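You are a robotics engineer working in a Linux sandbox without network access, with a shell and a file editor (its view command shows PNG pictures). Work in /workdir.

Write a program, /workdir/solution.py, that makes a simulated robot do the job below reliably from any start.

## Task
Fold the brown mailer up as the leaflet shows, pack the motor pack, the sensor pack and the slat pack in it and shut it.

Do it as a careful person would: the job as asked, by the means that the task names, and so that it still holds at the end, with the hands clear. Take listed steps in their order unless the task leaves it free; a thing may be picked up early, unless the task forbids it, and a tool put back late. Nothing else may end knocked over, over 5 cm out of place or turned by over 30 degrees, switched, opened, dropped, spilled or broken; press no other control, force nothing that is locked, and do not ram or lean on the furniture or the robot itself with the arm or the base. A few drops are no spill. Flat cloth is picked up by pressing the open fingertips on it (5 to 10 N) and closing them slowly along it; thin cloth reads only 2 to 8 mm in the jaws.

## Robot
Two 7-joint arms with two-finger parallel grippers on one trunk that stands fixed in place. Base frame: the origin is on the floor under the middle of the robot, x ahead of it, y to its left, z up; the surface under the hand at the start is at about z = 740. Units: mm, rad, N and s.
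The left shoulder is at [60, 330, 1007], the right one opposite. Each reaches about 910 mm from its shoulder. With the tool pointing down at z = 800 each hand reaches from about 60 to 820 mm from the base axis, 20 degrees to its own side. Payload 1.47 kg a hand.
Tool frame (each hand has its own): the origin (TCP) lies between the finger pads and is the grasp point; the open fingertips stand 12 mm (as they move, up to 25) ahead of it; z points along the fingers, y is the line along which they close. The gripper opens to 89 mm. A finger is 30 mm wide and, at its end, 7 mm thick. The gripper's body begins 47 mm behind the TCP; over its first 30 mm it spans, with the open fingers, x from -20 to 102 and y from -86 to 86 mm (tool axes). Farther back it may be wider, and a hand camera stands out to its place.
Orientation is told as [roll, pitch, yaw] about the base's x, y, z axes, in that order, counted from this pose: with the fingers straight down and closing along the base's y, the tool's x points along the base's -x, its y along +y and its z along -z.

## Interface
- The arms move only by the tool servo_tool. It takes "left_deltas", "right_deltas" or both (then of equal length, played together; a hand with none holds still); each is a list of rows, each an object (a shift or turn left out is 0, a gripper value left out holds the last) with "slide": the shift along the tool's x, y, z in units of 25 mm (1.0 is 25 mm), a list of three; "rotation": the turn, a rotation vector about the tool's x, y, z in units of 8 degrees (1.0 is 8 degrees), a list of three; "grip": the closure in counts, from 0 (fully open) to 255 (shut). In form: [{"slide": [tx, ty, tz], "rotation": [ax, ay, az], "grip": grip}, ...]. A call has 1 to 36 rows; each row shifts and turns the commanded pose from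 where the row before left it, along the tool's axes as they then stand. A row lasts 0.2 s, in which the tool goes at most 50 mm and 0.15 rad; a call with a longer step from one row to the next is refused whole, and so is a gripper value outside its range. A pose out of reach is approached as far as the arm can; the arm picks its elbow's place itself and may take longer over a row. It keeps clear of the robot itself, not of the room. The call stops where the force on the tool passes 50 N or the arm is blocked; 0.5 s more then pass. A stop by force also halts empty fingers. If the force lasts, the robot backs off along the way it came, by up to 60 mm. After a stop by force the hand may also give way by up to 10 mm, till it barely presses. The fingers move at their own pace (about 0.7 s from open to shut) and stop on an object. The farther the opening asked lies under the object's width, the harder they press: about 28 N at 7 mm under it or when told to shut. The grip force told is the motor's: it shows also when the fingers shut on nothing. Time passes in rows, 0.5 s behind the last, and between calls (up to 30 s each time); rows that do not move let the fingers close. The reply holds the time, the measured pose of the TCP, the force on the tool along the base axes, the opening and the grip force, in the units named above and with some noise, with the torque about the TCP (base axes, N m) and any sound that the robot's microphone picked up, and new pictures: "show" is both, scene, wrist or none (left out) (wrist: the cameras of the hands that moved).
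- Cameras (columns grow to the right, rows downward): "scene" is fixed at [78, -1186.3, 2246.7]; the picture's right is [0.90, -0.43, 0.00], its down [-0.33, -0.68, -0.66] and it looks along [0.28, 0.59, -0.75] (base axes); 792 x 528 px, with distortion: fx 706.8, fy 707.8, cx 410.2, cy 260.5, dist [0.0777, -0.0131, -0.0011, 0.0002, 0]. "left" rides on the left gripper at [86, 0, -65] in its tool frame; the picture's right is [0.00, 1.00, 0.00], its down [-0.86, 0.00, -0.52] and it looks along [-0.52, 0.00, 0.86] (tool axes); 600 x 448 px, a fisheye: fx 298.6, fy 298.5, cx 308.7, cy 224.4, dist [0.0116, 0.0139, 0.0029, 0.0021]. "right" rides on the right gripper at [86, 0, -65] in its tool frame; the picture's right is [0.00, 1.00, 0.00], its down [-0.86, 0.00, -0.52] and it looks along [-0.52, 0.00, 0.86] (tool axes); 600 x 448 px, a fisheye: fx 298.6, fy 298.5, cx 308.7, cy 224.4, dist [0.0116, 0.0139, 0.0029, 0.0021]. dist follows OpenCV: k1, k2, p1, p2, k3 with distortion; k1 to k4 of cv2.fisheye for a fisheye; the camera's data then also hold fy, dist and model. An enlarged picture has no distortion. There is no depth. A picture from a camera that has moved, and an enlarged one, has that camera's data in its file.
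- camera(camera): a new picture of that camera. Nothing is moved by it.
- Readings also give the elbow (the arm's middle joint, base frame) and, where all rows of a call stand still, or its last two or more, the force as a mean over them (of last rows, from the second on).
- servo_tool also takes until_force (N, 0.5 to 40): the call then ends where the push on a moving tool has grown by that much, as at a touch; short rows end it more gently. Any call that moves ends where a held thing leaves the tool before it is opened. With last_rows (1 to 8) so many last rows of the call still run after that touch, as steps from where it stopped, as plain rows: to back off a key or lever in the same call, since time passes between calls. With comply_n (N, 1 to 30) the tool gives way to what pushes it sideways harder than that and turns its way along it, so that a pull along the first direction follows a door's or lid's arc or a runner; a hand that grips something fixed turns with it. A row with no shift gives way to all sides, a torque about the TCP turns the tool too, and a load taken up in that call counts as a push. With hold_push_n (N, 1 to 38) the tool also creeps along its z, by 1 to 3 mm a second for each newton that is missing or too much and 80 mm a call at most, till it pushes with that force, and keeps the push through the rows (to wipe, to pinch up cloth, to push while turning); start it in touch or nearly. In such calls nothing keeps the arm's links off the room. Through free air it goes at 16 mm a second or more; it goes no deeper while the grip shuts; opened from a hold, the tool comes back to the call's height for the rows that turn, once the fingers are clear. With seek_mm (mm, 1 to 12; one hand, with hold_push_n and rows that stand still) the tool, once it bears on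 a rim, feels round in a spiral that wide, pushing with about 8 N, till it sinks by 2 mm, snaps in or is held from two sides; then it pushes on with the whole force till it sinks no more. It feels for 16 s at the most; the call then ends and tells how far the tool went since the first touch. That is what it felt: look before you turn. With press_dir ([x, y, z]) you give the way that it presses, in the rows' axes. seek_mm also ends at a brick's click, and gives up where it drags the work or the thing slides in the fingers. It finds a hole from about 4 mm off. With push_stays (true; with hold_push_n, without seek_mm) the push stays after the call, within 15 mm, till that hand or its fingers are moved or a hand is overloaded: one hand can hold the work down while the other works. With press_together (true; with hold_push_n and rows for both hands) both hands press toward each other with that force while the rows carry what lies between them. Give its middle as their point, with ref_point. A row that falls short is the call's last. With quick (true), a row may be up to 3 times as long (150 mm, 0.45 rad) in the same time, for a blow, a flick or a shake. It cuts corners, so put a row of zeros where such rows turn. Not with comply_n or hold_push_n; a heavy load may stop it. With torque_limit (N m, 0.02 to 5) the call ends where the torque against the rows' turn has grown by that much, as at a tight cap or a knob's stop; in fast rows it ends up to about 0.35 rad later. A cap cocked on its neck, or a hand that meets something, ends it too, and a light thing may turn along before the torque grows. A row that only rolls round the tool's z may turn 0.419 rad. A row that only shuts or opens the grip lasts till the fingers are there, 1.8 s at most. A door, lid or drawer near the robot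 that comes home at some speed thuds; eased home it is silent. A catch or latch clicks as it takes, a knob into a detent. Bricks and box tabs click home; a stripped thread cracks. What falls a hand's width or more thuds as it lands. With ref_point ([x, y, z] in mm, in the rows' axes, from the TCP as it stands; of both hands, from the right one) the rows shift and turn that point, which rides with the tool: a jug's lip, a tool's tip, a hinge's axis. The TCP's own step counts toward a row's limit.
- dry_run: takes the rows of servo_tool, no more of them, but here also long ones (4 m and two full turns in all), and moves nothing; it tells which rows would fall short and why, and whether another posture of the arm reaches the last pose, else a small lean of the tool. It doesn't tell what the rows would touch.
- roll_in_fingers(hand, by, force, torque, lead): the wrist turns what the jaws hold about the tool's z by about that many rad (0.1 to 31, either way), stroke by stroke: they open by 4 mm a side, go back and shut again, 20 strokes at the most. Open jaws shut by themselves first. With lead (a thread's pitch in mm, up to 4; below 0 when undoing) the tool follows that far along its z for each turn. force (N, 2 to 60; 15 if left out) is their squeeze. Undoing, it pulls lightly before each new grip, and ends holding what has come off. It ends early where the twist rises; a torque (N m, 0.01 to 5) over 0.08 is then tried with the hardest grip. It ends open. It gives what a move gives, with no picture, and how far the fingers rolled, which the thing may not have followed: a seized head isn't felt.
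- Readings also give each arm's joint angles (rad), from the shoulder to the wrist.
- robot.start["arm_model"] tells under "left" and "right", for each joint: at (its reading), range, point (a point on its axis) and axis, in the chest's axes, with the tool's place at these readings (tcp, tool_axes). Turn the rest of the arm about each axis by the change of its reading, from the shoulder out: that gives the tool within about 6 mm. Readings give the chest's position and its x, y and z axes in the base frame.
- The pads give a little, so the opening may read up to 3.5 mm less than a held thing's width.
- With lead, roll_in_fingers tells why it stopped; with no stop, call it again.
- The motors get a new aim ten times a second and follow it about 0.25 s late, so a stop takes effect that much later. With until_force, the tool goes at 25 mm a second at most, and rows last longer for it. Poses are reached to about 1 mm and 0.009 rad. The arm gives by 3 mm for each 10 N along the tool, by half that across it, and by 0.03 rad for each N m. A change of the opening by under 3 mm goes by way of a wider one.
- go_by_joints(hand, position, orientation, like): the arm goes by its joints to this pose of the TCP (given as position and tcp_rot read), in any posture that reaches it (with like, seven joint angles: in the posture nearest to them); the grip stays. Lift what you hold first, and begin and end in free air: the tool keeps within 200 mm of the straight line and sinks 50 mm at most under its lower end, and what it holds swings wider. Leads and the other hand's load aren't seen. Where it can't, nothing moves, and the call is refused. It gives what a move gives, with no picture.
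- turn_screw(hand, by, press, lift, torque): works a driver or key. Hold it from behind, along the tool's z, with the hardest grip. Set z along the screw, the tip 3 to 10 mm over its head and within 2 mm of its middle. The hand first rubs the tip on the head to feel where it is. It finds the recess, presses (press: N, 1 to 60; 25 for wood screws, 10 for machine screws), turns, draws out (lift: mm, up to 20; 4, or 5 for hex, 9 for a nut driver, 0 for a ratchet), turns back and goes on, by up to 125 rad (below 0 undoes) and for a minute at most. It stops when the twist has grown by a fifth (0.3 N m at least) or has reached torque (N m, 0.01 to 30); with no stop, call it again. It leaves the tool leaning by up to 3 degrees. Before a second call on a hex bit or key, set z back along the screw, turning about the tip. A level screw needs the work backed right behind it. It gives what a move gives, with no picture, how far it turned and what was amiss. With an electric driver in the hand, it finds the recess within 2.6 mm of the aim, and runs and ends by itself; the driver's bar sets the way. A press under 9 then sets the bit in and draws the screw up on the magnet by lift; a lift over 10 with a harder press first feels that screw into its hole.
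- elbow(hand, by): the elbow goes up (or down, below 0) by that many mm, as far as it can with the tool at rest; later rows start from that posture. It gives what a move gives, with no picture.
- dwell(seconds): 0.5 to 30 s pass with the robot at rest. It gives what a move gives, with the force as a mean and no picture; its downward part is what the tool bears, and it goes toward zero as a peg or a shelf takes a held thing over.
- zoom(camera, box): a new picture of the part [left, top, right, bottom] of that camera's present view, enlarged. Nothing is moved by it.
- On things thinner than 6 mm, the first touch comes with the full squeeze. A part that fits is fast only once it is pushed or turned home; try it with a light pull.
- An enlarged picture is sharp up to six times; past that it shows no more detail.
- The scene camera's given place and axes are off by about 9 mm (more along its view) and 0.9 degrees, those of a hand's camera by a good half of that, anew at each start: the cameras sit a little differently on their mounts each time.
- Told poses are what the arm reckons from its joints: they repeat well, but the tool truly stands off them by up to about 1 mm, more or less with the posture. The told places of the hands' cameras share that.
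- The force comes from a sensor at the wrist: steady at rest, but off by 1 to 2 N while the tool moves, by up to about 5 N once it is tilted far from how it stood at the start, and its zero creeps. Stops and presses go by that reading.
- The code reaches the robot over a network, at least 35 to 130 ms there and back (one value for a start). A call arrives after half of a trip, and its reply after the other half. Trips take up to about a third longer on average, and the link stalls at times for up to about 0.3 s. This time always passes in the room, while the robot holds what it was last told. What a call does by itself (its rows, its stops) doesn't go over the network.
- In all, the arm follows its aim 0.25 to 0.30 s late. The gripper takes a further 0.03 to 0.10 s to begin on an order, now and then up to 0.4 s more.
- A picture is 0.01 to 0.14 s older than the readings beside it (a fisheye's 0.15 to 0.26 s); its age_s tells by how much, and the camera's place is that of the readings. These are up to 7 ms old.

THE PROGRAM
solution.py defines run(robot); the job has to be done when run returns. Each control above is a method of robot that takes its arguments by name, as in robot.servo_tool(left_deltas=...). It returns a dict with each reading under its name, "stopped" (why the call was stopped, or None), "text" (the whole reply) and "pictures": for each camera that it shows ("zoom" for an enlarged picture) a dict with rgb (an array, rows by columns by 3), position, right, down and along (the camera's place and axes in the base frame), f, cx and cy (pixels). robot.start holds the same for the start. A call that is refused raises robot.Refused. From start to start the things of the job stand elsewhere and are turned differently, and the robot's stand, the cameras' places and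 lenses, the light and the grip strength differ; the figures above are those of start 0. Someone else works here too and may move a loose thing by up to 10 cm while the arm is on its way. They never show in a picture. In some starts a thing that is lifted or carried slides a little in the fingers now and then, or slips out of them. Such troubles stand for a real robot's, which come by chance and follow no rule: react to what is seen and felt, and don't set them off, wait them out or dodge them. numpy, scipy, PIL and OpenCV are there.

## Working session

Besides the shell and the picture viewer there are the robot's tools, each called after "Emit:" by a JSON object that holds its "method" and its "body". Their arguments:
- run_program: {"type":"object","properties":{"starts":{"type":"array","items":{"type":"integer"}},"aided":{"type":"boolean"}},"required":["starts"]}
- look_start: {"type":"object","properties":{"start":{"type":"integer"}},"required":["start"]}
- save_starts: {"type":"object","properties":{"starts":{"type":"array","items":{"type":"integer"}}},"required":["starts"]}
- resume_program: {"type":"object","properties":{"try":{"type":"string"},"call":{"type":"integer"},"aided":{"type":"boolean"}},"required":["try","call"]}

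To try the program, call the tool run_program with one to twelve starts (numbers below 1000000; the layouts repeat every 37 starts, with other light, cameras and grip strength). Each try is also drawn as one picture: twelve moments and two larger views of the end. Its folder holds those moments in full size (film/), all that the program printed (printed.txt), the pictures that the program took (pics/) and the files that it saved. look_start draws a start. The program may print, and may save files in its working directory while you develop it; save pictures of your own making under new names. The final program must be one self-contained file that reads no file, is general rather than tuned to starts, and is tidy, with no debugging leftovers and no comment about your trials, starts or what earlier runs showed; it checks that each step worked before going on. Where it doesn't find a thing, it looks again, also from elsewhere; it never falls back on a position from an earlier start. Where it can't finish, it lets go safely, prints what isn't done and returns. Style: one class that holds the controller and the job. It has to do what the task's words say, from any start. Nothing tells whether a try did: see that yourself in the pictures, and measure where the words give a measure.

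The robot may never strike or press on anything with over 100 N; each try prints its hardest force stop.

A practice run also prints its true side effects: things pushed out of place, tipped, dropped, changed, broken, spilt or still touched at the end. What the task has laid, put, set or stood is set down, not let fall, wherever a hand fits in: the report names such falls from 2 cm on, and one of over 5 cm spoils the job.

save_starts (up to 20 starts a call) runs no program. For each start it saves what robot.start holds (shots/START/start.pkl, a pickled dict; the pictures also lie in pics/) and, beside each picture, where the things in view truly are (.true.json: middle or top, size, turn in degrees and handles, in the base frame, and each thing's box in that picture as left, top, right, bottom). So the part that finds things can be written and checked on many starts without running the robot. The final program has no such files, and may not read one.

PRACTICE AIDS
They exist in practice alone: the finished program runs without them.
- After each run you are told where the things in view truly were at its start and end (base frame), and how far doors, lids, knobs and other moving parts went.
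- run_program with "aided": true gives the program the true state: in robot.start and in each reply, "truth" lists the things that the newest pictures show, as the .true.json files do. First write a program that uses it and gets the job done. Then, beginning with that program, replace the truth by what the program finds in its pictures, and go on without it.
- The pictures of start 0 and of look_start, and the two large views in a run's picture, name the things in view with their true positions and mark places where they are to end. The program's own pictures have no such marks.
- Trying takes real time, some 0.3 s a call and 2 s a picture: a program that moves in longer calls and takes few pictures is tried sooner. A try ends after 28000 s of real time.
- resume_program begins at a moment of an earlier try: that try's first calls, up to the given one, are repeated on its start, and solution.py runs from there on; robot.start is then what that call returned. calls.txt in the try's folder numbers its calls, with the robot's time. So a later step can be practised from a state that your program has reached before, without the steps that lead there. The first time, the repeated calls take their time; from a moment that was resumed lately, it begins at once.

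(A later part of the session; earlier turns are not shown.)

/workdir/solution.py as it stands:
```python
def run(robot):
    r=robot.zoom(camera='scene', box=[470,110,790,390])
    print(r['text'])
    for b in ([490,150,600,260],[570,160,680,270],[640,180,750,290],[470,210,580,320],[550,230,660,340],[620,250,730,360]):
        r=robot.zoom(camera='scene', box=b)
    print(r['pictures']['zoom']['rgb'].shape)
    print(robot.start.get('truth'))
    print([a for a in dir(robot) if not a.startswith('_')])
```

Emit:
{"method": "run_program", "body": {"starts": [3], "aided": true}}

```text
start 3: the program ran to its end; ended at 1 s after 7 calls; force stops 0; side effects: none; picture: runs/003_start3/film.png
truly, at the start (base frame, mm): brown mailer middle [611.0, -179.0, 741.0], turned -92.0 degrees; motor pack middle [401.0, -6.0, 753.0], turned -37.0 degrees; brown mailer inside top [615.0, -179.0, 743.0], turned -92.0 degrees; sensor pack middle [469.0, 112.0, 750.0], turned 92.0 degrees; slat pack middle [464.0, 214.0, 750.0], turned -31.0 degrees; folded pink t-shirt middle [650.0, 147.0, 771.0], turned -89.0 degrees; brown mailer front wall middle [527.0, -176.0, 741.0], turned to 0.0 degrees (shut 90.0, open 0.0); brown mailer right front ear middle [523.0, -284.0, 741.0], turned to -0.0 degrees (shut 90.0, open 0.0); brown mailer left front ear middle [532.0, -67.0, 741.0], turned to -0.0 degrees (shut 90.0, open 0.0); brown mailer left inner wall middle [619.0, 7.0, 741.0], turned to 0.0 degrees (shut 90.0, open 0.0); folded pink t-shirt middle [658.0, 152.0, 750.0], turned -91.0 degrees; brown mailer left wall top middle [617.0, -27.0, 741.0], turned to 0.0 degrees (shut 90.0, open 0.0); brown mailer left outer wall middle [616.0, -60.0, 741.0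], turned to -0.0 degrees (shut 90.0, open 0.0); brown mailer right outer wall middle [606.0, -298.0, 741.0], turned to -0.0 degrees (shut 90.0, open 0.0); brown mailer right wall top middle [604.0, -332.0, 741.0], turned to 0.0 degrees (shut 90.0, open 0.0); brown mailer right inner wall middle [603.0, -365.0, 741.0], turned to 0.0 degrees (shut 90.0, open 0.0)
truly, at the end (base frame, mm): brown mailer middle [611.0, -179.0, 741.0], turned -92.0 degrees; motor pack middle [401.0, -6.0, 753.0], turned -37.0 degrees; brown mailer inside top [615.0, -179.0, 743.0], turned -92.0 degrees; sensor pack middle [469.0, 112.0, 750.0], turned 92.0 degrees; slat pack middle [464.0, 214.0, 750.0], turned -31.0 degrees; folded pink t-shirt middle [650.0, 147.0, 771.0], turned -89.0 degrees; brown mailer front wall middle [527.0, -176.0, 741.0], turned to 0.0 degrees (shut 90.0, open 0.0); brown mailer right front ear middle [523.0, -284.0, 741.0], turned to -0.0 degrees (shut 90.0, open 0.0); brown mailer left front ear middle [532.0, -67.0, 741.0], turned to -0.0 degrees (shut 90.0, open 0.0); brown mailer left inner wall middle [619.0, 7.0, 741.0], turned to 0.0 degrees (shut 90.0, open 0.0); folded pink t-shirt middle [658.0, 152.0, 750.0], turned -91.0 degrees; brown mailer left wall top middle [617.0, -27.0, 741.0], turned to 0.0 degrees (shut 90.0, open 0.0); brown mailer left outer wall middle [616.0, -60.0, 741.0], turned to -0.0 degrees (shut 90.0, open 0.0); brown mailer right outer wall middle [606.0, -298.0, 741.0], turned to -0.0 degrees (shut 90.0, open 0.0); brown mailer right wall top middle [604.0, -332.0, 741.0], turned to 0.0 degrees (shut 90.0, open 0.0); brown mailer right inner wall middle [603.0, -365.0, 741.0], turned to 0.0 degrees (shut 90.0, open 0.0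)
truly, parts that move: brown mailer front wall turns from 90 (shut) to 0 (open) degrees: 0 at the start, 0 to 0 on the way, 0 at the end; brown mailer right front ear turns from 90 (shut) to 0 (open) degrees: -0 at the start, -0 to -0 on the way, -0 at the end; brown mailer left front ear turns from 90 (shut) to 0 (open) degrees: -0 at the start, -0 to -0 on the way, -0 at the end; brown mailer left inner wall turns from 90 (shut) to 0 (open) degrees: 0 at the start, 0 to 0 on the way, 0 at the end; brown mailer left wall top turns from 90 (shut) to 0 (open) degrees: 0 at the start, 0 to 0 on the way, 0 at the end; brown mailer left outer wall turns from 90 (shut) to 0 (open) degrees: -0 at the start, -0 to -0 on the way, -0 at the end; brown mailer right outer wall turns from 90 (shut) to 0 (open) degrees: -0 at the start, -0 to -0 on the way, -0 at the end; brown mailer right wall top turns from 90 (shut) to 0 (open) degrees: 0 at the start, 0 to 0 on the way, 0 at the end
 'size': [132.0, 81.0], 'yaw': -92.0}, {'name': 'sensor pack', 'centre': [469.0, 112.0, 750.0], 'size': [36.0, 66.0, 20.0], 'yaw': 92.0, 'tilt': 0, 'foot_top_z': [740.0, 760.0]}, {'name': 'slat pack', 'centre': [464.0, 214.0, 750.0], 'size': [32.0, 56.0, 20.0], 'yaw': -31.0, 'tilt': 0, 'foot_top_z': [740.0, 760.0]}, {'name': 'folded pink t-shirt', 'centre': [650.0, 147.0, 771.0], 'size': [215.0, 244.0, 21.0], 'yaw': -89.0, 'tilt': 0, 'foot_top_z': [761.0, 781.0]}, {'name': 'brown mailer front wall', 'centre': [527.0, -176.0, 741.0], 'moves': 'turns', 'axis': [0.04, 1.0, 0.0], 'pivot': [557.0, -177.0, 741.0], 'now': 0.0, 'shut_open': [90.0, 0.0]}, {'name': 'brown mailer right front ear', 'centre': [523.0, -284.0, 741.0], 'handles': [[526.0, -303.0, 741.0]], 'moves': 'turns', 'axis': [-1.0, 0.04, 0.0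], 'pivot': [522.0, -260.0, 741.0], 'now': -0.0, 'shut_open': [90.0, 0.0]}, {'name': 'brown mailer left front ear', 'centre': [532.0, -67.0, 741.0], 'handles': [[537.0, -49.0, 741.0]], 'moves': 'turns', 'axis': [1.0, -0.04, 0.0], 'pivot': [529.0, -91.0, 741.0], 'now': -0.0, 'shut_open': [90.0, 0.0]}, {'name': 'brown mailer left inner wall', 'centre': [619.0, 7.0, 741.0], 'handles': [[619.0, 29.0, 741.0]], 'moves': 'turns', 'axis': [1.0, -0.04, 0.0], 'pivot': [617.0, -23.0, 741.0], 'now': 0.0, 'shut_open': [90.0, 0.0]}, {'name': 'folded pink t-shirt', 'centre': [658.0, 152.0, 750.0], 'size': [215.0, 244.0, 21.0], 'yaw': -91.0, 'tilt': 0, 'foot_top_z': [738.0, 762.0]}, {'name': 'brown mailer left wall top', 'centre': [617.0, -27.0, 741.0], 'moves': 'turns', 'axis': [1.0, -0.04, 0.0], 'pivot': [617.0, -30.0, 741.0], 'now': 0.0, 'shut_open': [90.0, 0.0]}, {'name': 'brown mailer left outer wall', 'centre': [616.0, -60.0, 741.0], 'moves': 'turns', 'axis': [1.0, -0.04, 0.0], 'pivot': [614.0, -91.0, 741.0], 'now': -0.0, 'shut_open': [90.0, 0.0]}, {'name': 'brown mailer right outer wall', 'centre': [606.0, -298.0, 741.0], 'moves': 'turns', 'axis': [-1.0, 0.04, 0.0], 'pivot': [607.0, -267.0, 741.0], 'now': -0.0, 'shut_open': [90.0, 0.0]}, {'name': 'brown mailer right wall top', 'centre': [604.0, -332.0, 741.0], 'moves': 'turns', 'axis': [-1.0, 0.04, 0.0], 'pivot': [604.0, -328.0, 741.0], 'now': 0.0, 'shut_open': [90.0, 0.0]}, {'name': 'brown mailer right inner wall', 'centre': [603.0, -365.0, 741.0], 'handles': [[602.0, -387.0, 741.0]], 'moves': 'turns', 'axis': [-1.0, 0.04, 0.0], 'pivot': [604.0, -335.0, 741.0], 'now': 0.0, 'shut_open': [90.0, 0.0]}]
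['Refused', 'start']
```

```bash
cd /workdir && ls -R runs/003_start3 | head -50; cat runs/003_start3/calls.txt; head -c 1200 runs/003_start3/printed.txt
```

```text
runs/003_start3:
calls.txt
film
film.png
pics
printed.txt
solution.py

runs/003_start3/film:
00_0s.png
01_0s.png
02_0s.png
03_0s.png
04_0s.png
05_0s.png
06_1s.png
07_1s.png
08_1s.png
09_1s.png
10_1s.png
11_1s.png

runs/003_start3/pics:
000_left.json
000_left.png
000_right.json
000_right.png
000_scene.json
000_scene.png
001_zoom.json
001_zoom.png
002_zoom.json
002_zoom.png
003_zoom.json
003_zoom.png
004_zoom.json
004_zoom.png
005_zoom.json
005_zoom.png
006_zoom.json
006_zoom.png
007_zoom.json
007_zoom.png
1 0.1 s zoom
2 0.2 s zoom
3 0.3 s zoom
4 0.4 s zoom
5 0.5 s zoom
6 0.6 s zoom
7 0.7 s zoom
1.88 times; it has an f, cx and cy of its own
(524, 792, 3)
[{'name': 'brown mailer', 'centre': [611.0, -179.0, 741.0], 'size': [176.0, 108.0, 3.0], 'yaw': -92.0, 'tilt': 0, 'foot_top_z': [740.0, 743.0]}, {'name': 'motor pack', 'centre': [401.0, -6.0, 753.0], 'size': [42.0, 72.0, 26.0], 'yaw': -37.0, 'tilt': 0, 'foot_top_z': [740.0, 766.0]}, {'name': 'brown mailer inside', 'top': [615.0, -179.0, 743.0], 'size': [132.0, 81.0], 'yaw': -92.0}, {'name': 'sensor pack', 'centre': [469.0, 112.0, 750.0], 'size': [36.0, 66.0, 20.0], 'yaw': 92.0, 'tilt': 0, 'foot_top_z': [740.0, 760.0]}, {'name': 'slat pack', 'centre': [464.0, 214.0, 750.0], 'size': [32.0, 56.0, 20.0], 'yaw': -31.0, 'tilt': 0, 'foot_top_z': [740.0, 760.0]}, {'name': 'folded pink t-shirt', 'centre': [650.0, 147.0, 771.0], 'size': [215.0, 244.0, 21.0], 'yaw': -89.0, 'tilt': 0, 'foot_top_z': [761.0, 781.0]}, {'name': 'brown mailer front wall', 'centre': [527.0, -176.0, 741.0], 'moves': 'turns', 'axis': [0.04, 1.0, 0.0], 'pivot': [557.0, -177.0, 741.0], 'now': 0.0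, 'shut_open': [90.0, 0.0]}, {'name': 'brown mailer right front ear', 'centre': [523.0, -284.0, 741.0], 'handles': [[526.0, -303.0, 741.0]], 'moves': 'turns', 'axis': [
```

View /workdir/runs/003_start3/pics/001_zoom.png

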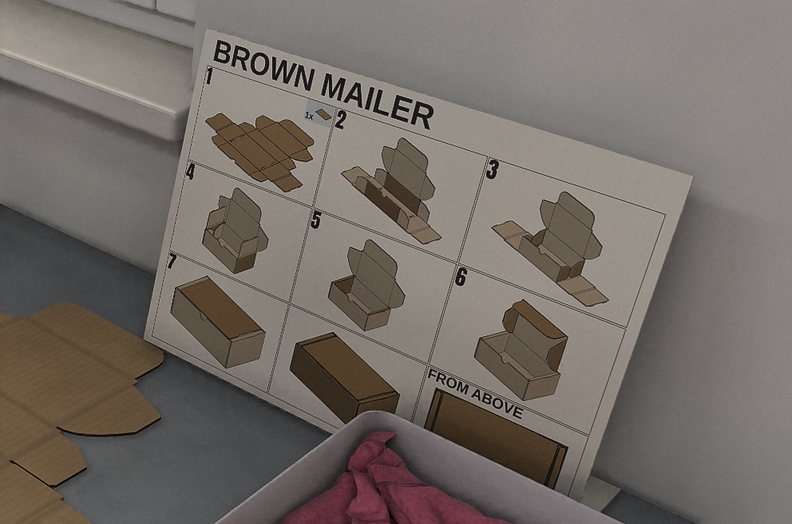

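```bash
cd /workdir && cat > mont.py <<'E'
import sys
from PIL import Image, ImageDraw
def mont(files,out,cols=3,w=660):
    ims=[Image.open(f).convert('RGB') for f in files]
    ims=[i.resize((w,int(i.height*w/i.width)),Image.LANCZOS) for i in ims]
    h=max(i.height for i in ims)
    W=Image.new('RGB',(w*min(cols,len(ims)),h*((len(ims)+cols-1)//cols)))
    for k,i in enumerate(ims):
        ImageDraw.Draw(i).text((4,4),files[k].split('/')[-1],fill=(255,255,0))
        W.paste(i,(w*(k%cols),h*(k//cols)))
    W.save(out)
if __name__=='__main__':
    mont(sys.argv[4:],sys.argv[1],int(sys.argv[2]),int(sys.argv[3]))
E
python3 mont.py pics/a.png 3 600 runs/003_start3/pics/00[2-7]_zoom.png
```

```text
(no output)
```

View /workdir/pics/a.png

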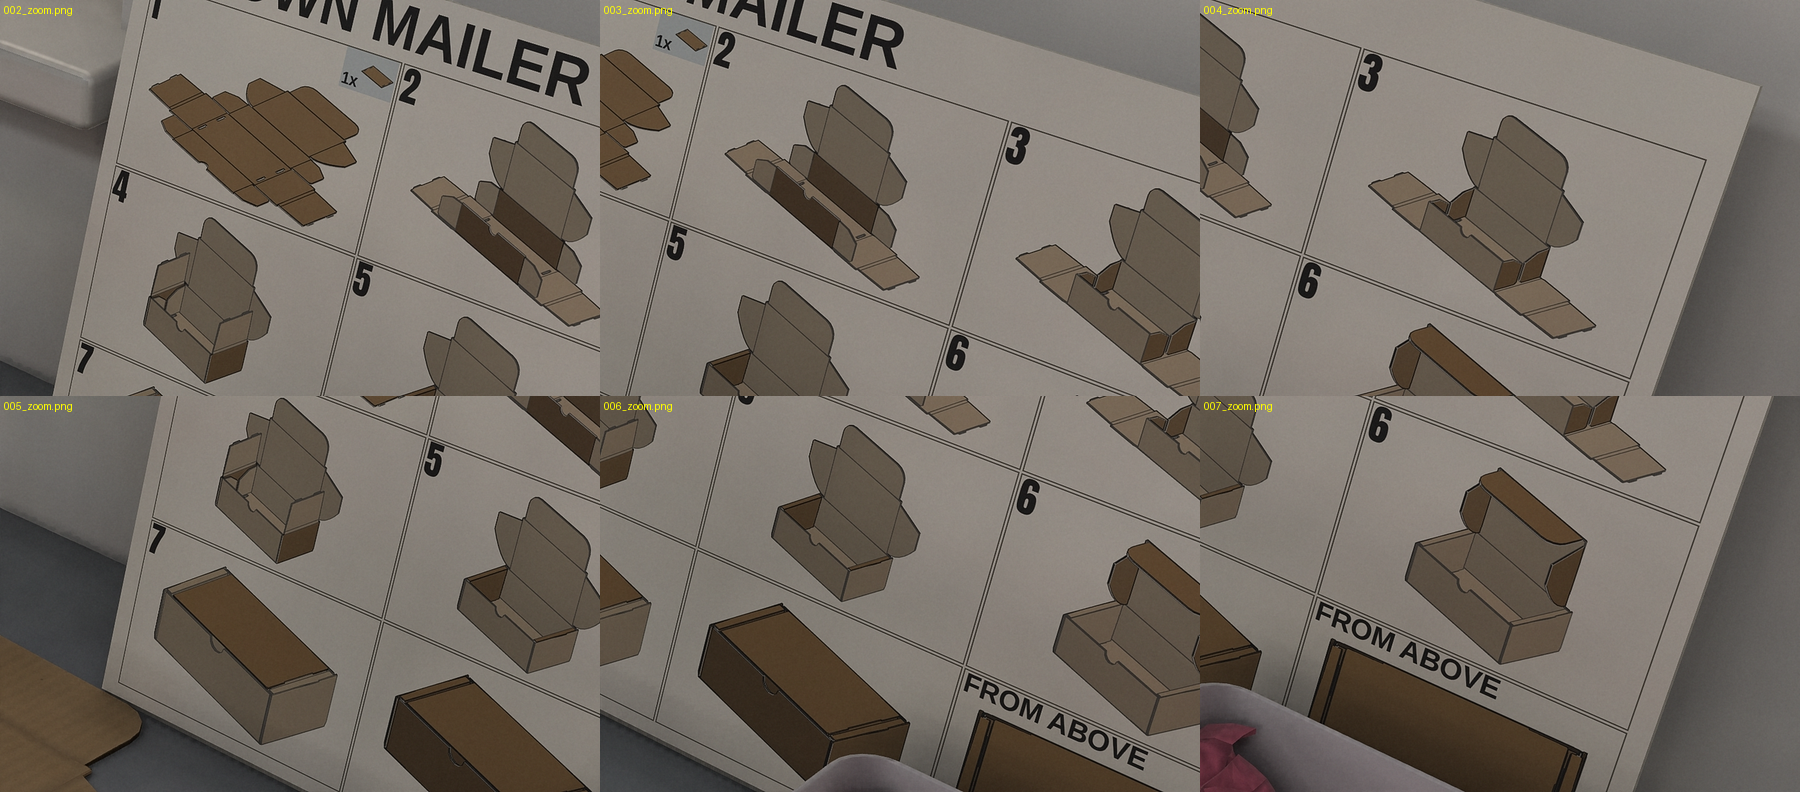

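```bash
cd /workdir && cat > geo.py <<'E'
import json,numpy as np,collections
acc=collections.defaultdict(list)
for s in range(37):
    th={}
    for c in ['scene','left','right']:
        for t in json.load(open(f'shots/{s}/pics/000_{c}.true.json'))['things']:
            th.setdefault(t['name'],t)
    m=th['brown mailer']; a=np.radians(m['yaw'])
    if 'brown mailer left inner wall' in th and 'brown mailer right inner wall' in th:
        d=np.array(th['brown mailer right inner wall']['centre'])-th['brown mailer left inner wall']['centre']; a=np.arctan2(d[1],d[0])
    R=np.array([[np.cos(a),-np.sin(a),0],[np.sin(a),np.cos(a),0],[0,0,1]])
    c=np.array(m['centre'])
    for n,t in th.items():
        if 'pivot' in t:
            acc[n].append(np.r_[R.T@(t['centre']-c),R.T@(t['pivot']-c),R.T@t['axis'],R.T@(t['handles'][0]-c) if 'handles' in t else [0,0,0],t['shut_open']])
np.set_printoptions(precision=1,suppress=True,linewidth=200)
for n in sorted(acc): print(n,len(acc[n]),np.mean(acc[n],0))
E
python3 geo.py; python3 mont.py pics/a.png 3 600 shots/{3,6,17,19,24,22}/pics/000_right.png
```

```text
brown mailer back wall 31 [-0.1 84.6  0.  -0.1 54.   0.   1.   0.   0.   0.   0.   0.  90.   0. ]
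brown mailer front wall 32 [ -0.  -84.2   0.    0.  -54.1   0.   -1.   -0.    0.    0.    0.    0.   90.    0. ]
brown mailer left back ear 13 [-109.    82.6    0.   -85.2   84.8    0.    -0.     1.     0.  -127.2   78.6    0.    90.     0. ]
brown mailer left front ear 30 [-108.7  -83.3    0.   -84.8  -85.3    0.    -0.     1.     0.  -126.9  -79.3    0.    90.     0. ]
brown mailer left inner wall 20 [-186.3   -0.4    0.  -156.1   -0.5    0.    -0.     1.     0.  -208.4   -0.6    0.    90.     0. ]
brown mailer left lid wing 8 [ -99.9  167.3    0.   -77.7  165.3    0.    -0.     1.     0.  -121.7  177.8    0.    90.     0. ]
brown mailer left outer wall 27 [-119.    -0.1    0.   -88.3   -0.2    0.    -0.     1.     0.     0.     0.     0.    90.     0. ]
brown mailer left wall top 21 [-152.8   -0.4    0.  -149.4   -0.3    0.    -0.     1.     0.     0.     0.     0.    90.     0. ]
brown mailer lid 12 [ -0.1 167.6   0.   -0.  115.2   0.    1.   -0.    0.    0.    0.    0.   90.    0. ]
brown mailer right back ear 21 [108.5  83.2   0.   84.8  85.3   0.    0.   -1.    0.  126.8  79.3   0.   90.    0. ]
brown mailer right front ear 32 [108.7 -83.1   0.   84.9 -85.2   0.    0.   -1.    0.  127.  -79.1   0.   90.    0. ]
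brown mailer right inner wall 26 [186.    0.1   0.  155.9   0.    0.    0.   -1.    0.  208.4  -0.    0.   90.    0. ]
brown mailer right lid wing 12 [ 99.1 167.8   0.   76.8 166.    0.   -0.   -1.    0.  120.8 178.6   0.   90.    0. ]
brown mailer right outer wall 33 [118.8   0.    0.   88.3   0.    0.    0.   -1.    0.    0.    0.    0.   90.    0. ]
brown mailer right wall top 29 [152.8  -0.    0.  149.2  -0.    0.    0.   -1.    0.    0.    0.    0.   90.    0. ]
brown mailer tuck flap 5 [ -0.4 246.8   0.   -0.3 219.4   0.    1.    0.    0.   -0.3 265.7   0.   90.    0. ]
```

View /workdir/pics/a.png

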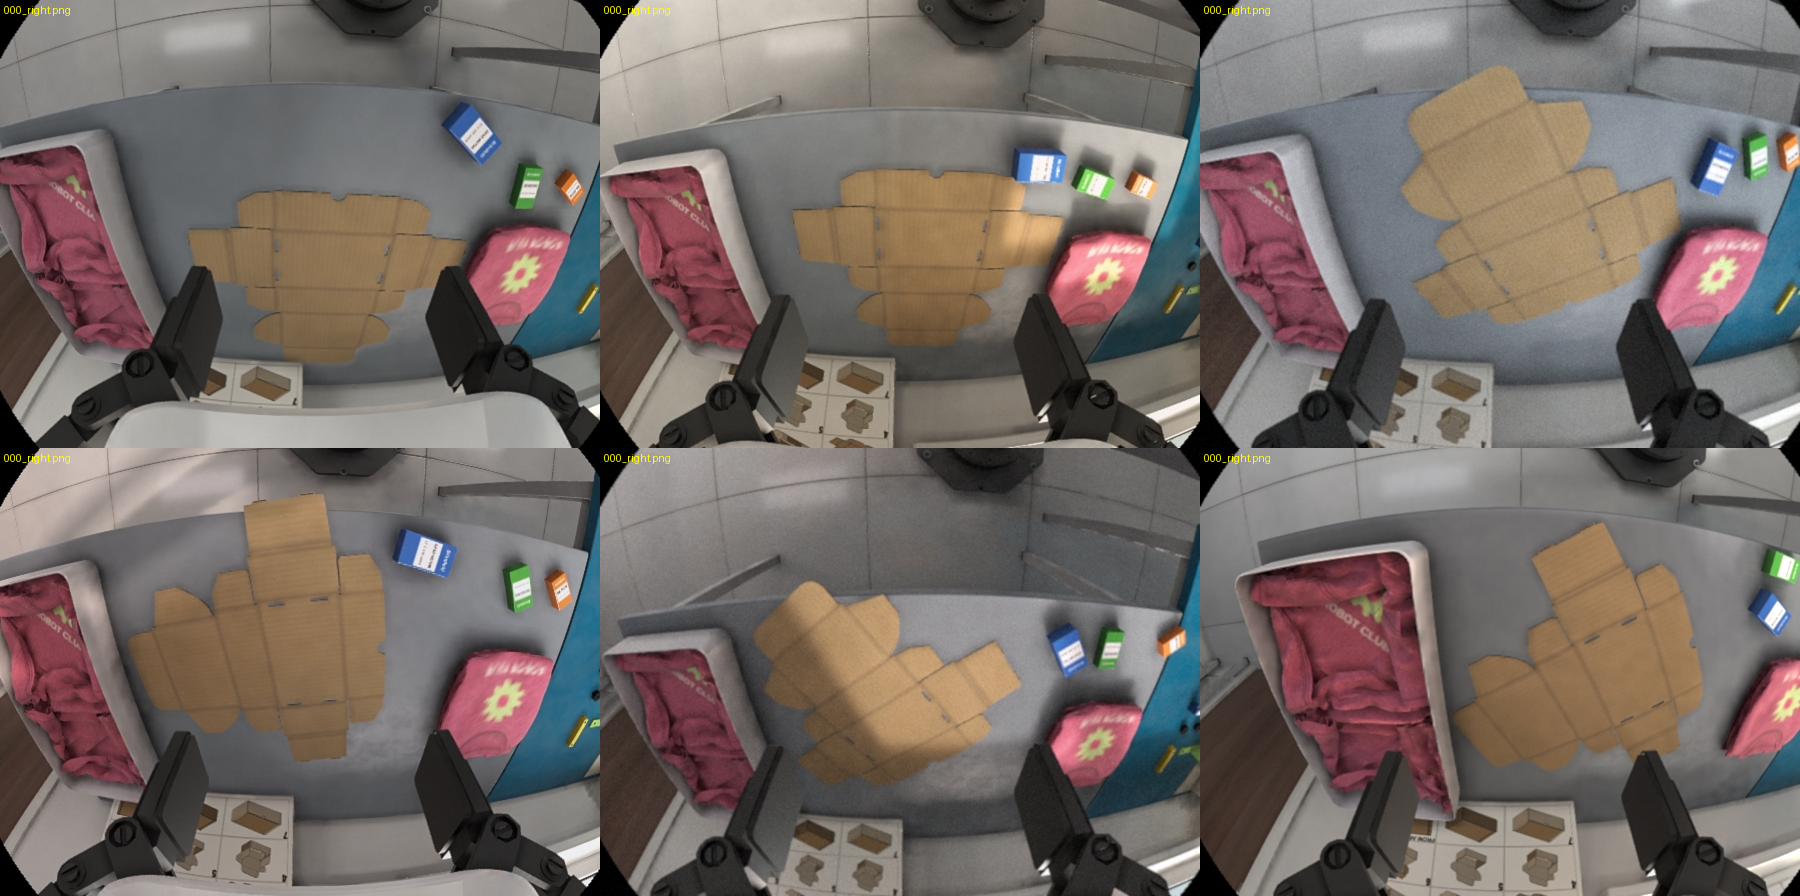

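View /workdir/pics/m12.png

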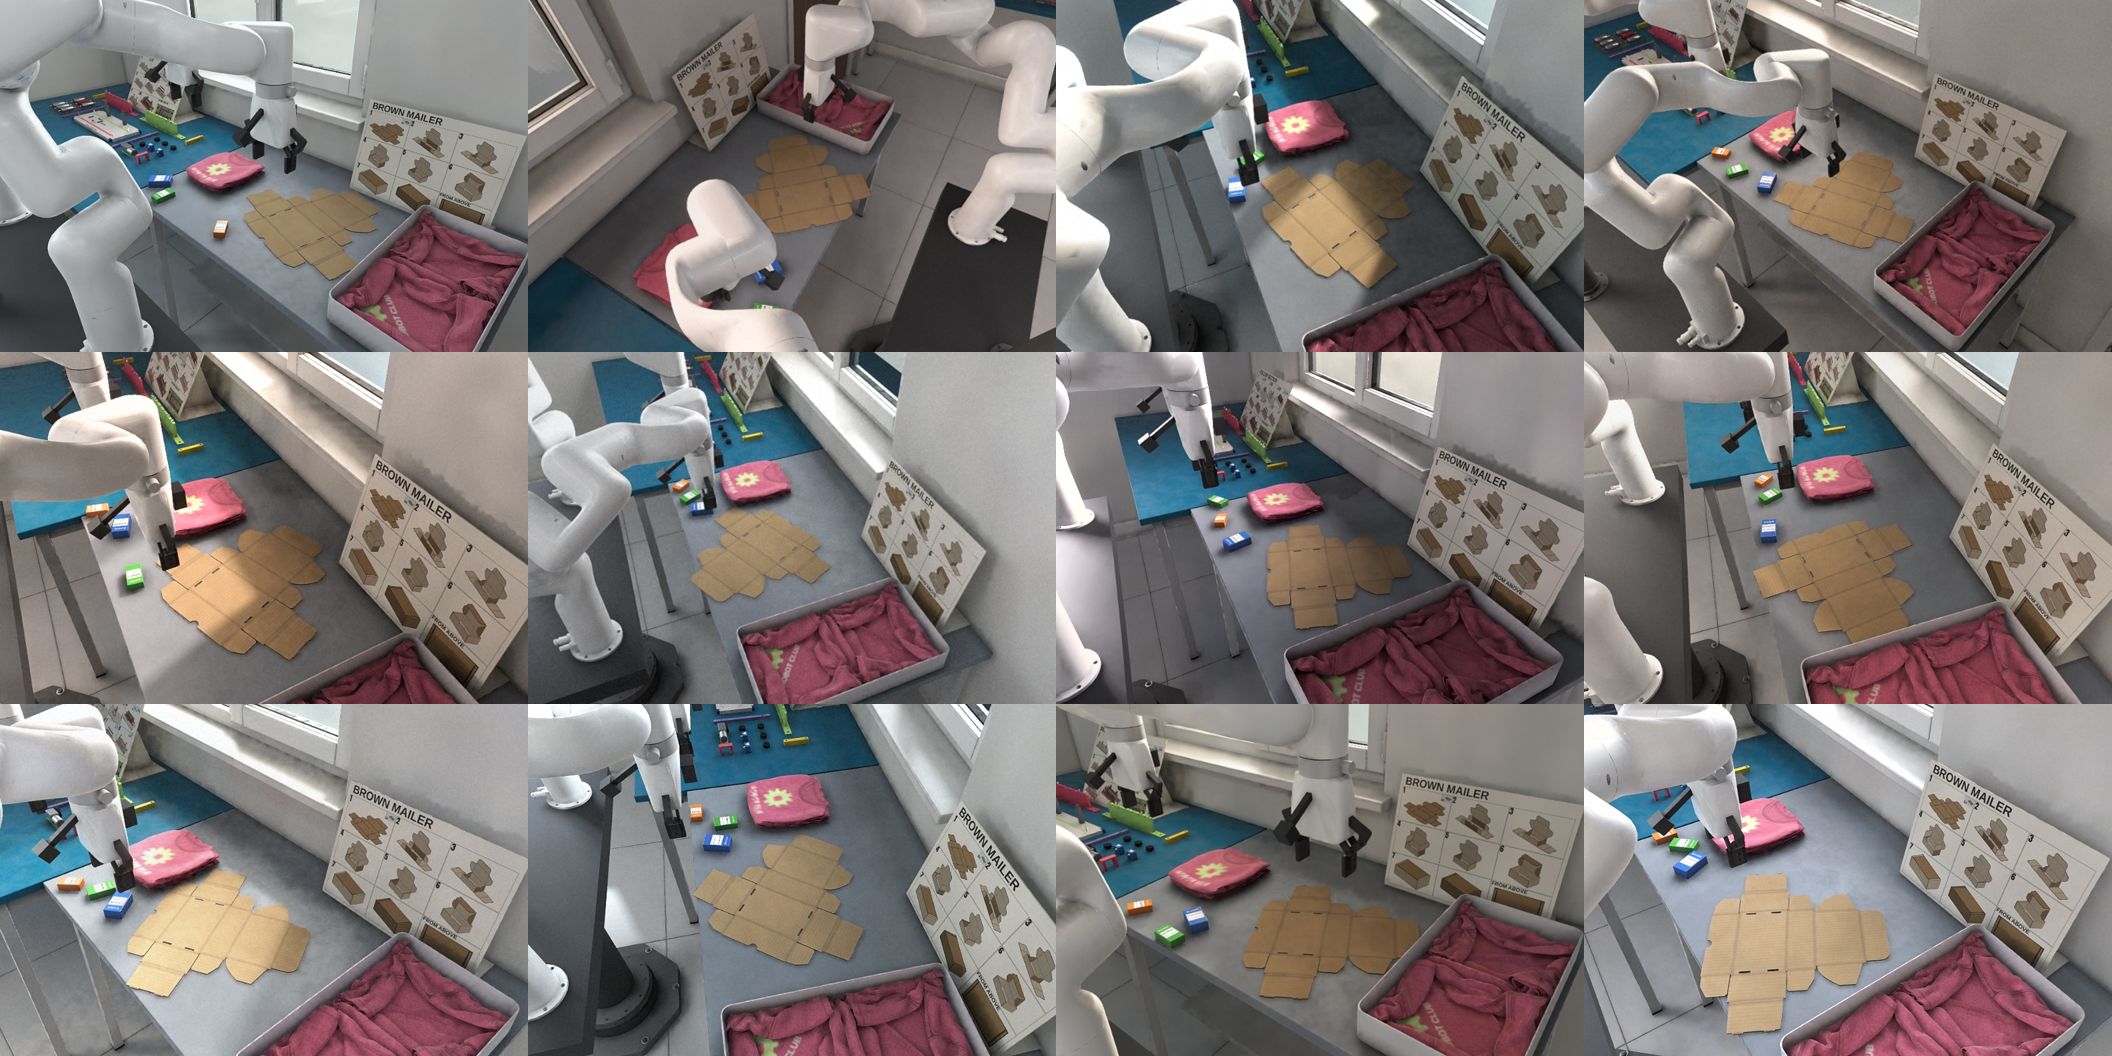

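```bash
mkdir -p /workdir/dev && cd /workdir && cat > dev/lib.py <<'E'
import numpy as np, cv2, pickle
from scipy.spatial.transform import Rotation as Rot
np.set_printoptions(precision=1,suppress=True,linewidth=200)
R0=np.diag([-1.,1.,-1.])
def rx(d): return Rot.from_euler('x',d,degrees=True).as_matrix()
def ry(d): return Rot.from_euler('y',d,degrees=True).as_matrix()
def rz(d): return Rot.from_euler('z',d,degrees=True).as_matrix()
def V(*a): return np.array(a,float)
def unit(v): v=np.asarray(v,float); return v/np.linalg.norm(v)
def axes(z,x):
    z=unit(z); x=np.asarray(x,float); x=unit(x-z*(x@z)); return np.c_[x,np.cross(z,x),z]
class Ctl:
    def __init__(s,robot):
        s.r=robot; s.last=robot.start; s.cmd={h:s.pose(h) for h in('left','right')}
    def pose(s,h):
        return np.array(s.last[h+'_position'],float), Rot.from_euler('xyz',s.last[h+'_tcp_rot']).as_matrix()@R0
    def force(s,h): return np.array(s.last[h+'_ft_force'],float)
    def play(s,paths,**kw):
        n=max(len(p) for p in paths.values())
        for i in range(0,n,36):
            a={}
            for h,path in paths.items():
                p,R=s.cmd[h]; rows=[]
                for k in range(i,min(n,i+36)):
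                    q,Q,g=path[min(k,len(path)-1)]
                    row={'slide':(R.T@(q-p)/25).tolist(),'rotation':(np.degrees(Rot.from_matrix(R.T@Q).as_rotvec())/8).tolist()}
                    if g is not None: row['grip']=int(g)
                    rows.append(row); p,R=q,Q
                a[h+'_deltas']=rows; s.cmd[h]=(p,R)
            s.last=s.r.servo_tool(**a,**kw)
            if s.last['stopped']:
                print('STOP',s.last['stopped'])
                for h in paths: s.cmd[h]=s.pose(h)
                return False
        return True
    def line(s,a,b,g=None,step=40,ang=8):
        (p,R),(q,Q)=a,b
        w=Rot.from_matrix(R.T@Q).as_rotvec()
        n=max(1,int(np.ceil(max(np.linalg.norm(q-p)/step,np.degrees(np.linalg.norm(w))/ang))))
        return [(p+(q-p)*k/n,R@Rot.from_rotvec(w*k/n).as_matrix(),g) for k in range(1,n+1)]
    def go(s,h,p=None,R=None,g=None,step=40,**kw):
        p=s.cmd[h][0] if p is None else np.asarray(p,float); R=s.cmd[h][1] if R is None else R
        return s.play({h:s.line(s.cmd[h],(p,R),g,step)},**kw)
    def rep(s,h,tag=''):
        p,R=s.pose(h); q,Q=s.cmd[h]
        print(tag,h,'t',s.last['clock'],'p',p,'err',p-q,'aerr',np.degrees(Rot.from_matrix(R@Q.T).as_rotvec()),'F',s.force(h),'open',s.last[h+'_opening'])
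    def truth(s,cams=()):
        T={}
        for t in s.last.get('truth',[]): T[t['name'].replace('brown mailer ','')]=t
        for c in cams:
            for t in s.r.camera(camera=c).get('truth',[]): T[t['name'].replace('brown mailer ','')]=t
        return T
    def angles(s,cams=('scene',),tag=''):
        T=s.truth(cams); m=T.get('brown mailer',{})
        print(tag,m.get('centre'),m.get('yaw'),m.get('tilt'),' '.join(''.join(w[0] for w in n.split())+'=%.0f'%t['now'] for n,t in sorted(T.items()) if 'now' in t))
        return T
E
cat > dev/e1.py <<'E'
def run(robot):
    c=Ctl(robot); T=c.truth(); m=T['brown mailer']; C=V(*m['centre'])
    c.go('right',C+V(40,0,230),ry(31)@R0); c.rep('right'); print(c.last['text'])
    r=robot.camera(camera='right'); print(r['text']); print([t['name'] for t in r['truth']])
    for b in ([60,20,330,240],[280,20,550,240],[60,200,330,440],[280,200,550,440]): robot.zoom(camera='right',box=b)
    # gripper pictures
    c.go('right',V(480,-120,950),axes([0,1,0],[0,0,1])@ry(31)); c.rep('right')
    c.go('left',V(480,120,980),R0); c.rep('left')
    robot.zoom(camera='right',box=[130,60,490,390])
    c.go('left',g=255); c.rep('left')
    robot.zoom(camera='right',box=[130,60,490,390])
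    c.go('left',R=rz(-90)@R0); c.rep('left')
    robot.zoom(camera='right',box=[130,60,490,390])
    robot.zoom(camera='right',box=[240,200,380,320])
    c.go('left',g=128); c.rep('left')
    robot.zoom(camera='right',box=[130,60,490,390])
    c.go('left',g=0); c.rep('left')
    robot.zoom(camera='right',box=[130,60,490,390])
E
cat dev/lib.py dev/e1.py > solution.py
```

```text
(no output)
```

Emit:
{"method": "run_program", "body": {"starts": [31], "aided": true}}

```text
start 31: the program ran to its end; ended at 17 s after 18 calls; force stops 0; side effects: none; picture: runs/004_start31/film.png
truly, at the start (base frame, mm): brown mailer middle [544.0, -112.0, 741.0], turned -92.0 degrees; motor pack middle [556.0, 264.0, 753.0], turned -161.0 degrees; brown mailer inside top [548.0, -112.0, 743.0], turned -92.0 degrees; sensor pack middle [478.0, 60.0, 750.0], turned 175.0 degrees; slat pack middle [524.0, 177.0, 750.0], turned -113.0 degrees; brown mailer right front ear middle [456.0, -217.0, 741.0], turned to -0.0 degrees (shut 90.0, open 0.0); brown mailer front wall middle [460.0, -108.0, 741.0], turned to -0.0 degrees (shut 90.0, open 0.0); brown mailer right outer wall middle [539.0, -230.0, 741.0], turned to -0.0 degrees (shut 90.0, open 0.0); brown mailer right wall top middle [537.0, -264.0, 741.0], turned to 0.0 degrees (shut 90.0, open 0.0); brown mailer right inner wall middle [536.0, -297.0, 741.0], turned to 0.0 degrees (shut 90.0, open 0.0); brown mailer left front ear middle [465.0, 1.0, 741.0], turned to -0.0 degrees (shut 90.0, open 0.0); brown mailer right back ear middle [622.0, -224.0, 741.0], turned to 0.0 degrees (shut 90.0, open 0.0); brown mailer back wall middle [628.0, -115.0, 741.0], turned to -0.0 degrees (shut 90.0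, open 0.0); brown mailer left outer wall middle [549.0, 7.0, 741.0], turned to -0.0 degrees (shut 90.0, open 0.0); brown mailer left wall top middle [550.0, 41.0, 741.0], turned to 0.0 degrees (shut 90.0, open 0.0); brown mailer left inner wall middle [552.0, 74.0, 741.0], turned to 0.0 degrees (shut 90.0, open 0.0)
truly, at the end (base frame, mm): brown mailer middle [544.0, -112.0, 741.0], turned -92.0 degrees; motor pack middle [556.0, 264.0, 753.0], turned -161.0 degrees; brown mailer inside top [548.0, -112.0, 743.0], turned -92.0 degrees; sensor pack middle [478.0, 60.0, 750.0], turned 175.0 degrees; slat pack middle [524.0, 177.0, 750.0], turned -113.0 degrees; brown mailer front wall middle [460.0, -108.0, 741.0], turned to -0.0 degrees (shut 90.0, open 0.0); brown mailer right front ear middle [456.0, -217.0, 741.0], turned to -0.0 degrees (shut 90.0, open 0.0); brown mailer left front ear middle [465.0, 1.0, 741.0], turned to -0.0 degrees (shut 90.0, open 0.0); brown mailer right outer wall middle [539.0, -230.0, 741.0], turned to -0.0 degrees (shut 90.0, open 0.0); brown mailer left inner wall middle [552.0, 74.0, 741.0], turned to 0.0 degrees (shut 90.0, open 0.0); brown mailer left outer wall middle [549.0, 7.0, 741.0], turned to -0.0 degrees (shut 90.0, open 0.0); brown mailer back wall middle [628.0, -115.0, 741.0], turned to -0.0 degrees (shut 90.0, open 0.0); brown mailer left wall top middle [550.0, 41.0, 741.0], turned to 0.0 degrees (shut 90.0, open 0.0); brown mailer right wall top middle [537.0, -264.0, 741.0], turned to 0.0 degrees (shut 90.0, open 0.0); brown mailer right back ear middle [622.0, -224.0, 741.0], turned to 0.0 degrees (shut 90.0, open 0.0); brown mailer right inner wall middle [536.0, -297.0, 741.0], turned to 0.0 degrees (shut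 90.0, open 0.0)
truly, parts that move: brown mailer right front ear turns from 90 (shut) to 0 (open) degrees: -0 at the start, -0 to -0 on the way, -0 at the end; brown mailer front wall turns from 90 (shut) to 0 (open) degrees: -0 at the start, -0 to -0 on the way, -0 at the end; brown mailer right outer wall turns from 90 (shut) to 0 (open) degrees: -0 at the start, -0 to -0 on the way, -0 at the end; brown mailer right wall top turns from 90 (shut) to 0 (open) degrees: 0 at the start, 0 to 0 on the way, 0 at the end; brown mailer right inner wall turns from 90 (shut) to 0 (open) degrees: 0 at the start, 0 to 0 on the way, 0 at the end; brown mailer left front ear turns from 90 (shut) to 0 (open) degrees: -0 at the start, -0 to -0 on the way, -0 at the end; brown mailer right back ear turns from 90 (shut) to 0 (open) degrees: 0 at the start, 0 to 0 on the way, 0 at the end; brown mailer back wall turns from 90 (shut) to 0 (open) degrees: -0 at the start, -0 to -0 on the way, -0 at the end
 right t 2.1 p [ 577.9 -113.6  972.9] err [-6.1 -1.6  1.9] aerr [ 0.1 -1.   0.2] F [-0.3  0.  -0.1] open 88.8
clock: 2.1
left_position: [415.8, 204.5, 1081.3]
left_tcp_rot: [0.002, 0.0, 0.004]
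left_ft_force: [0.0, -0.1, -0.1]
left_moment: [0.02, -0.01, 0.01]
left_opening: 88.8
left_grasp_force: 0.1
left_joint angles: [0.937, -0.393, -0.48, 2.051, -0.182, 1.447, -2.627]
left_elbow: [39.0, 400.1, 1296.0]
right_position: [577.9, -113.6, 972.9]
right_tcp_rot: [0.002, 0.524, 0.005]
right_ft_force: [-0.3, 0.0, -0.1]
right_moment: [-0.02, -0.04, 0.01]
right_opening: 88.8
right_grasp_force: 0.2
right_joint angles: [0.483, 1.042, -0.661, 0.501, 0.674, 2.199, -2.923]
right_elbow: [317.0, -230.9, 1119.0]
right hand out of reach, approached as far as the arm can: row 5 (row 5: the arm is stretched; short by 6.0 mm and 0.017 rad)
right joints allow a turn about the tool's z of: [5.934, -0.175]
chest position: [-0.2, -0.0, 1007.0]
chest axes: [[1.0, 0.0, 0.0001], [0.0, 1.0, 0.0], [-0.0001, 0.0, 1.0]]
taken
['brown mailer', 'motor pack', 'brown mailer inside', 'sensor pack', 'slat pack', 'brown mailer back wall', 'brown mailer front wall', 'brown mailer right back ear', 'brown mailer left back ear', 'brown mailer right outer wall', 'brown mailer left outer wall', 'brown mailer lid', 'brown mailer right wall top', 'brown mailer left wall top', 'brown mailer right front ear', 'brown mailer left front ear']
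 right t 6.2 p [ 475.2 -122.4  950. ] err [-4.8 -2.4  0. ] aerr [-0.1 -1.1  0. ] F [-0.3  0.4  0.4] open 88.8
 left t 7.7 p [480.6 119.5 979.7] err [ 0.6 -0.5 -0.3] aerr [0.3 0.2 0.2] F [-0.1 -0.1  0.6] open 88.8
 left t 9.2 p [480.3 119.5 979.4] err [ 0.3 -0.5 -0.6] aerr [0.2 0.  0.1] F [0.  0.  0.1] open 0.0
 left t 14.0 p [480.5 119.8 977.8] err [ 0.5 -0.2 -2.2] aerr [-0.2  0.6 15.5] F [ 0.1 -0.2  0.1] open 0.0
 left t 15.4 p [480.1 120.2 978.1] err [ 0.1  0.2 -1.9] aerr [ 0.   0.4 15.5] F [ 0.2  0.  -0.2] open 43.6
 left t 16.8 p [480.1 120.2 978.1] err [ 0.1  0.2 -1.9] aerr [ 0.   0.4 15.5] F [ 0.  -0.3 -0.1] open 88.8
```

```bash
cd /workdir && ls runs/004_start31/pics/*.png | tr '\n' ' '; python3 mont.py pics/a.png 3 600 $(ls runs/004_start31/pics/*zoom.png | tail -6); cat runs/004_start31/pics/003_zoom.json
cat > dev/cam.py <<'E'
import numpy as np, cv2, json
def load(f):
    c=json.load(open(f[:-4]+'.json')); c['rgb']=cv2.imread(f)[:,:,::-1].copy(); return c
def project(c,P):
    P=np.asarray(P,float)-np.asarray(c['position'])
    x,y,z=P@np.asarray(c['right']),P@np.asarray(c['down']),P@np.asarray(c['along'])
    m=c.get('model'); d=c.get('dist')
    if m=='fisheye':
        r=np.hypot(x,y)+1e-9; t=np.arctan2(r,z); td=t*(1+d[0]*t**2+d[1]*t**4+d[2]*t**6+d[3]*t**8); a,b=x/r*td,y/r*td
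    else:
        a,b=x/z,y/z
        if m=='radial':
            r2=a*a+b*b; k=1+d[0]*r2+d[1]*r2*r2+d[4]*r2**3
            a,b=a*k+2*d[2]*a*b+d[3]*(r2+2*a*a),b*k+d[2]*(r2+2*b*b)+2*d[3]*a*b
    return np.stack([c['f']*a+c['cx'],c.get('fy',c['f'])*b+c['cy']],-1)
def ortho(c,o,u,v,w,h):
    i,j=np.meshgrid(np.arange(w),np.arange(h))
    P=np.asarray(o)+i[...,None]*np.asarray(u)+j[...,None]*np.asarray(v)
    m=project(c,P).astype(np.float32)
    return cv2.remap(c['rgb'],m[...,0],m[...,1],cv2.INTER_LINEAR)
E
python3 - <<'E'
import sys,glob; sys.path.insert(0,'/workdir/dev')
from cam import *
a=np.radians(-92.4); ex=np.array([np.cos(a),np.sin(a),0]); ey=np.array([-np.sin(a),np.cos(a),0]); C=np.array([544,-111.6,742.8])
s=3; out=None
for f in sorted(glob.glob('/workdir/runs/004_start31/pics/*zoom.png'))[:4]:
    o=ortho(load(f),C-230*ex+290*ey,ex/s,-ey/s,460*s,420*s)
    m=cv2.erode((o.sum(2)>0).astype(np.uint8),np.ones((5,5)))>0
    if out is None: out=o
    out[m]=o[m]
for x in range(-220,230,20):
    cv2.putText(out,str(x),((x+230)*s-12,12),0,0.4,(255,255,0))
    for y in range(-120,290,20): cv2.circle(out,((x+230)*s,(290-y)*s),1,(255,0,0),-1)
for y in range(-120,290,20): cv2.putText(out,str(y),(0,(290-y)*s+4),0,0.4,(255,255,0))
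cv2.imwrite('/workdir/pics/blank.png',out[:,:,::-1])
E
```

```text
runs/004_start31/pics/000_left.png runs/004_start31/pics/000_right.png runs/004_start31/pics/000_scene.png runs/004_start31/pics/002_right.png runs/004_start31/pics/003_zoom.png runs/004_start31/pics/004_zoom.png runs/004_start31/pics/005_zoom.png runs/004_start31/pics/006_zoom.png runs/004_start31/pics/010_zoom.png runs/004_start31/pics/012_zoom.png runs/004_start31/pics/015_zoom.png runs/004_start31/pics/016_zoom.png runs/004_start31/pics/018_zoom.png runs/004_start31/pics/020_zoom.png {"position": [537.0, -116.1, 1071.6], "right": [-0.0027, 1.0, 0.0033], "down": [0.9998, 0.0027, 0.0201], "along": [0.0201, 0.0034, -0.9998], "f": 427.4, "cx": 563.9, "cy": 517.2, "age_s": 0.156}
```

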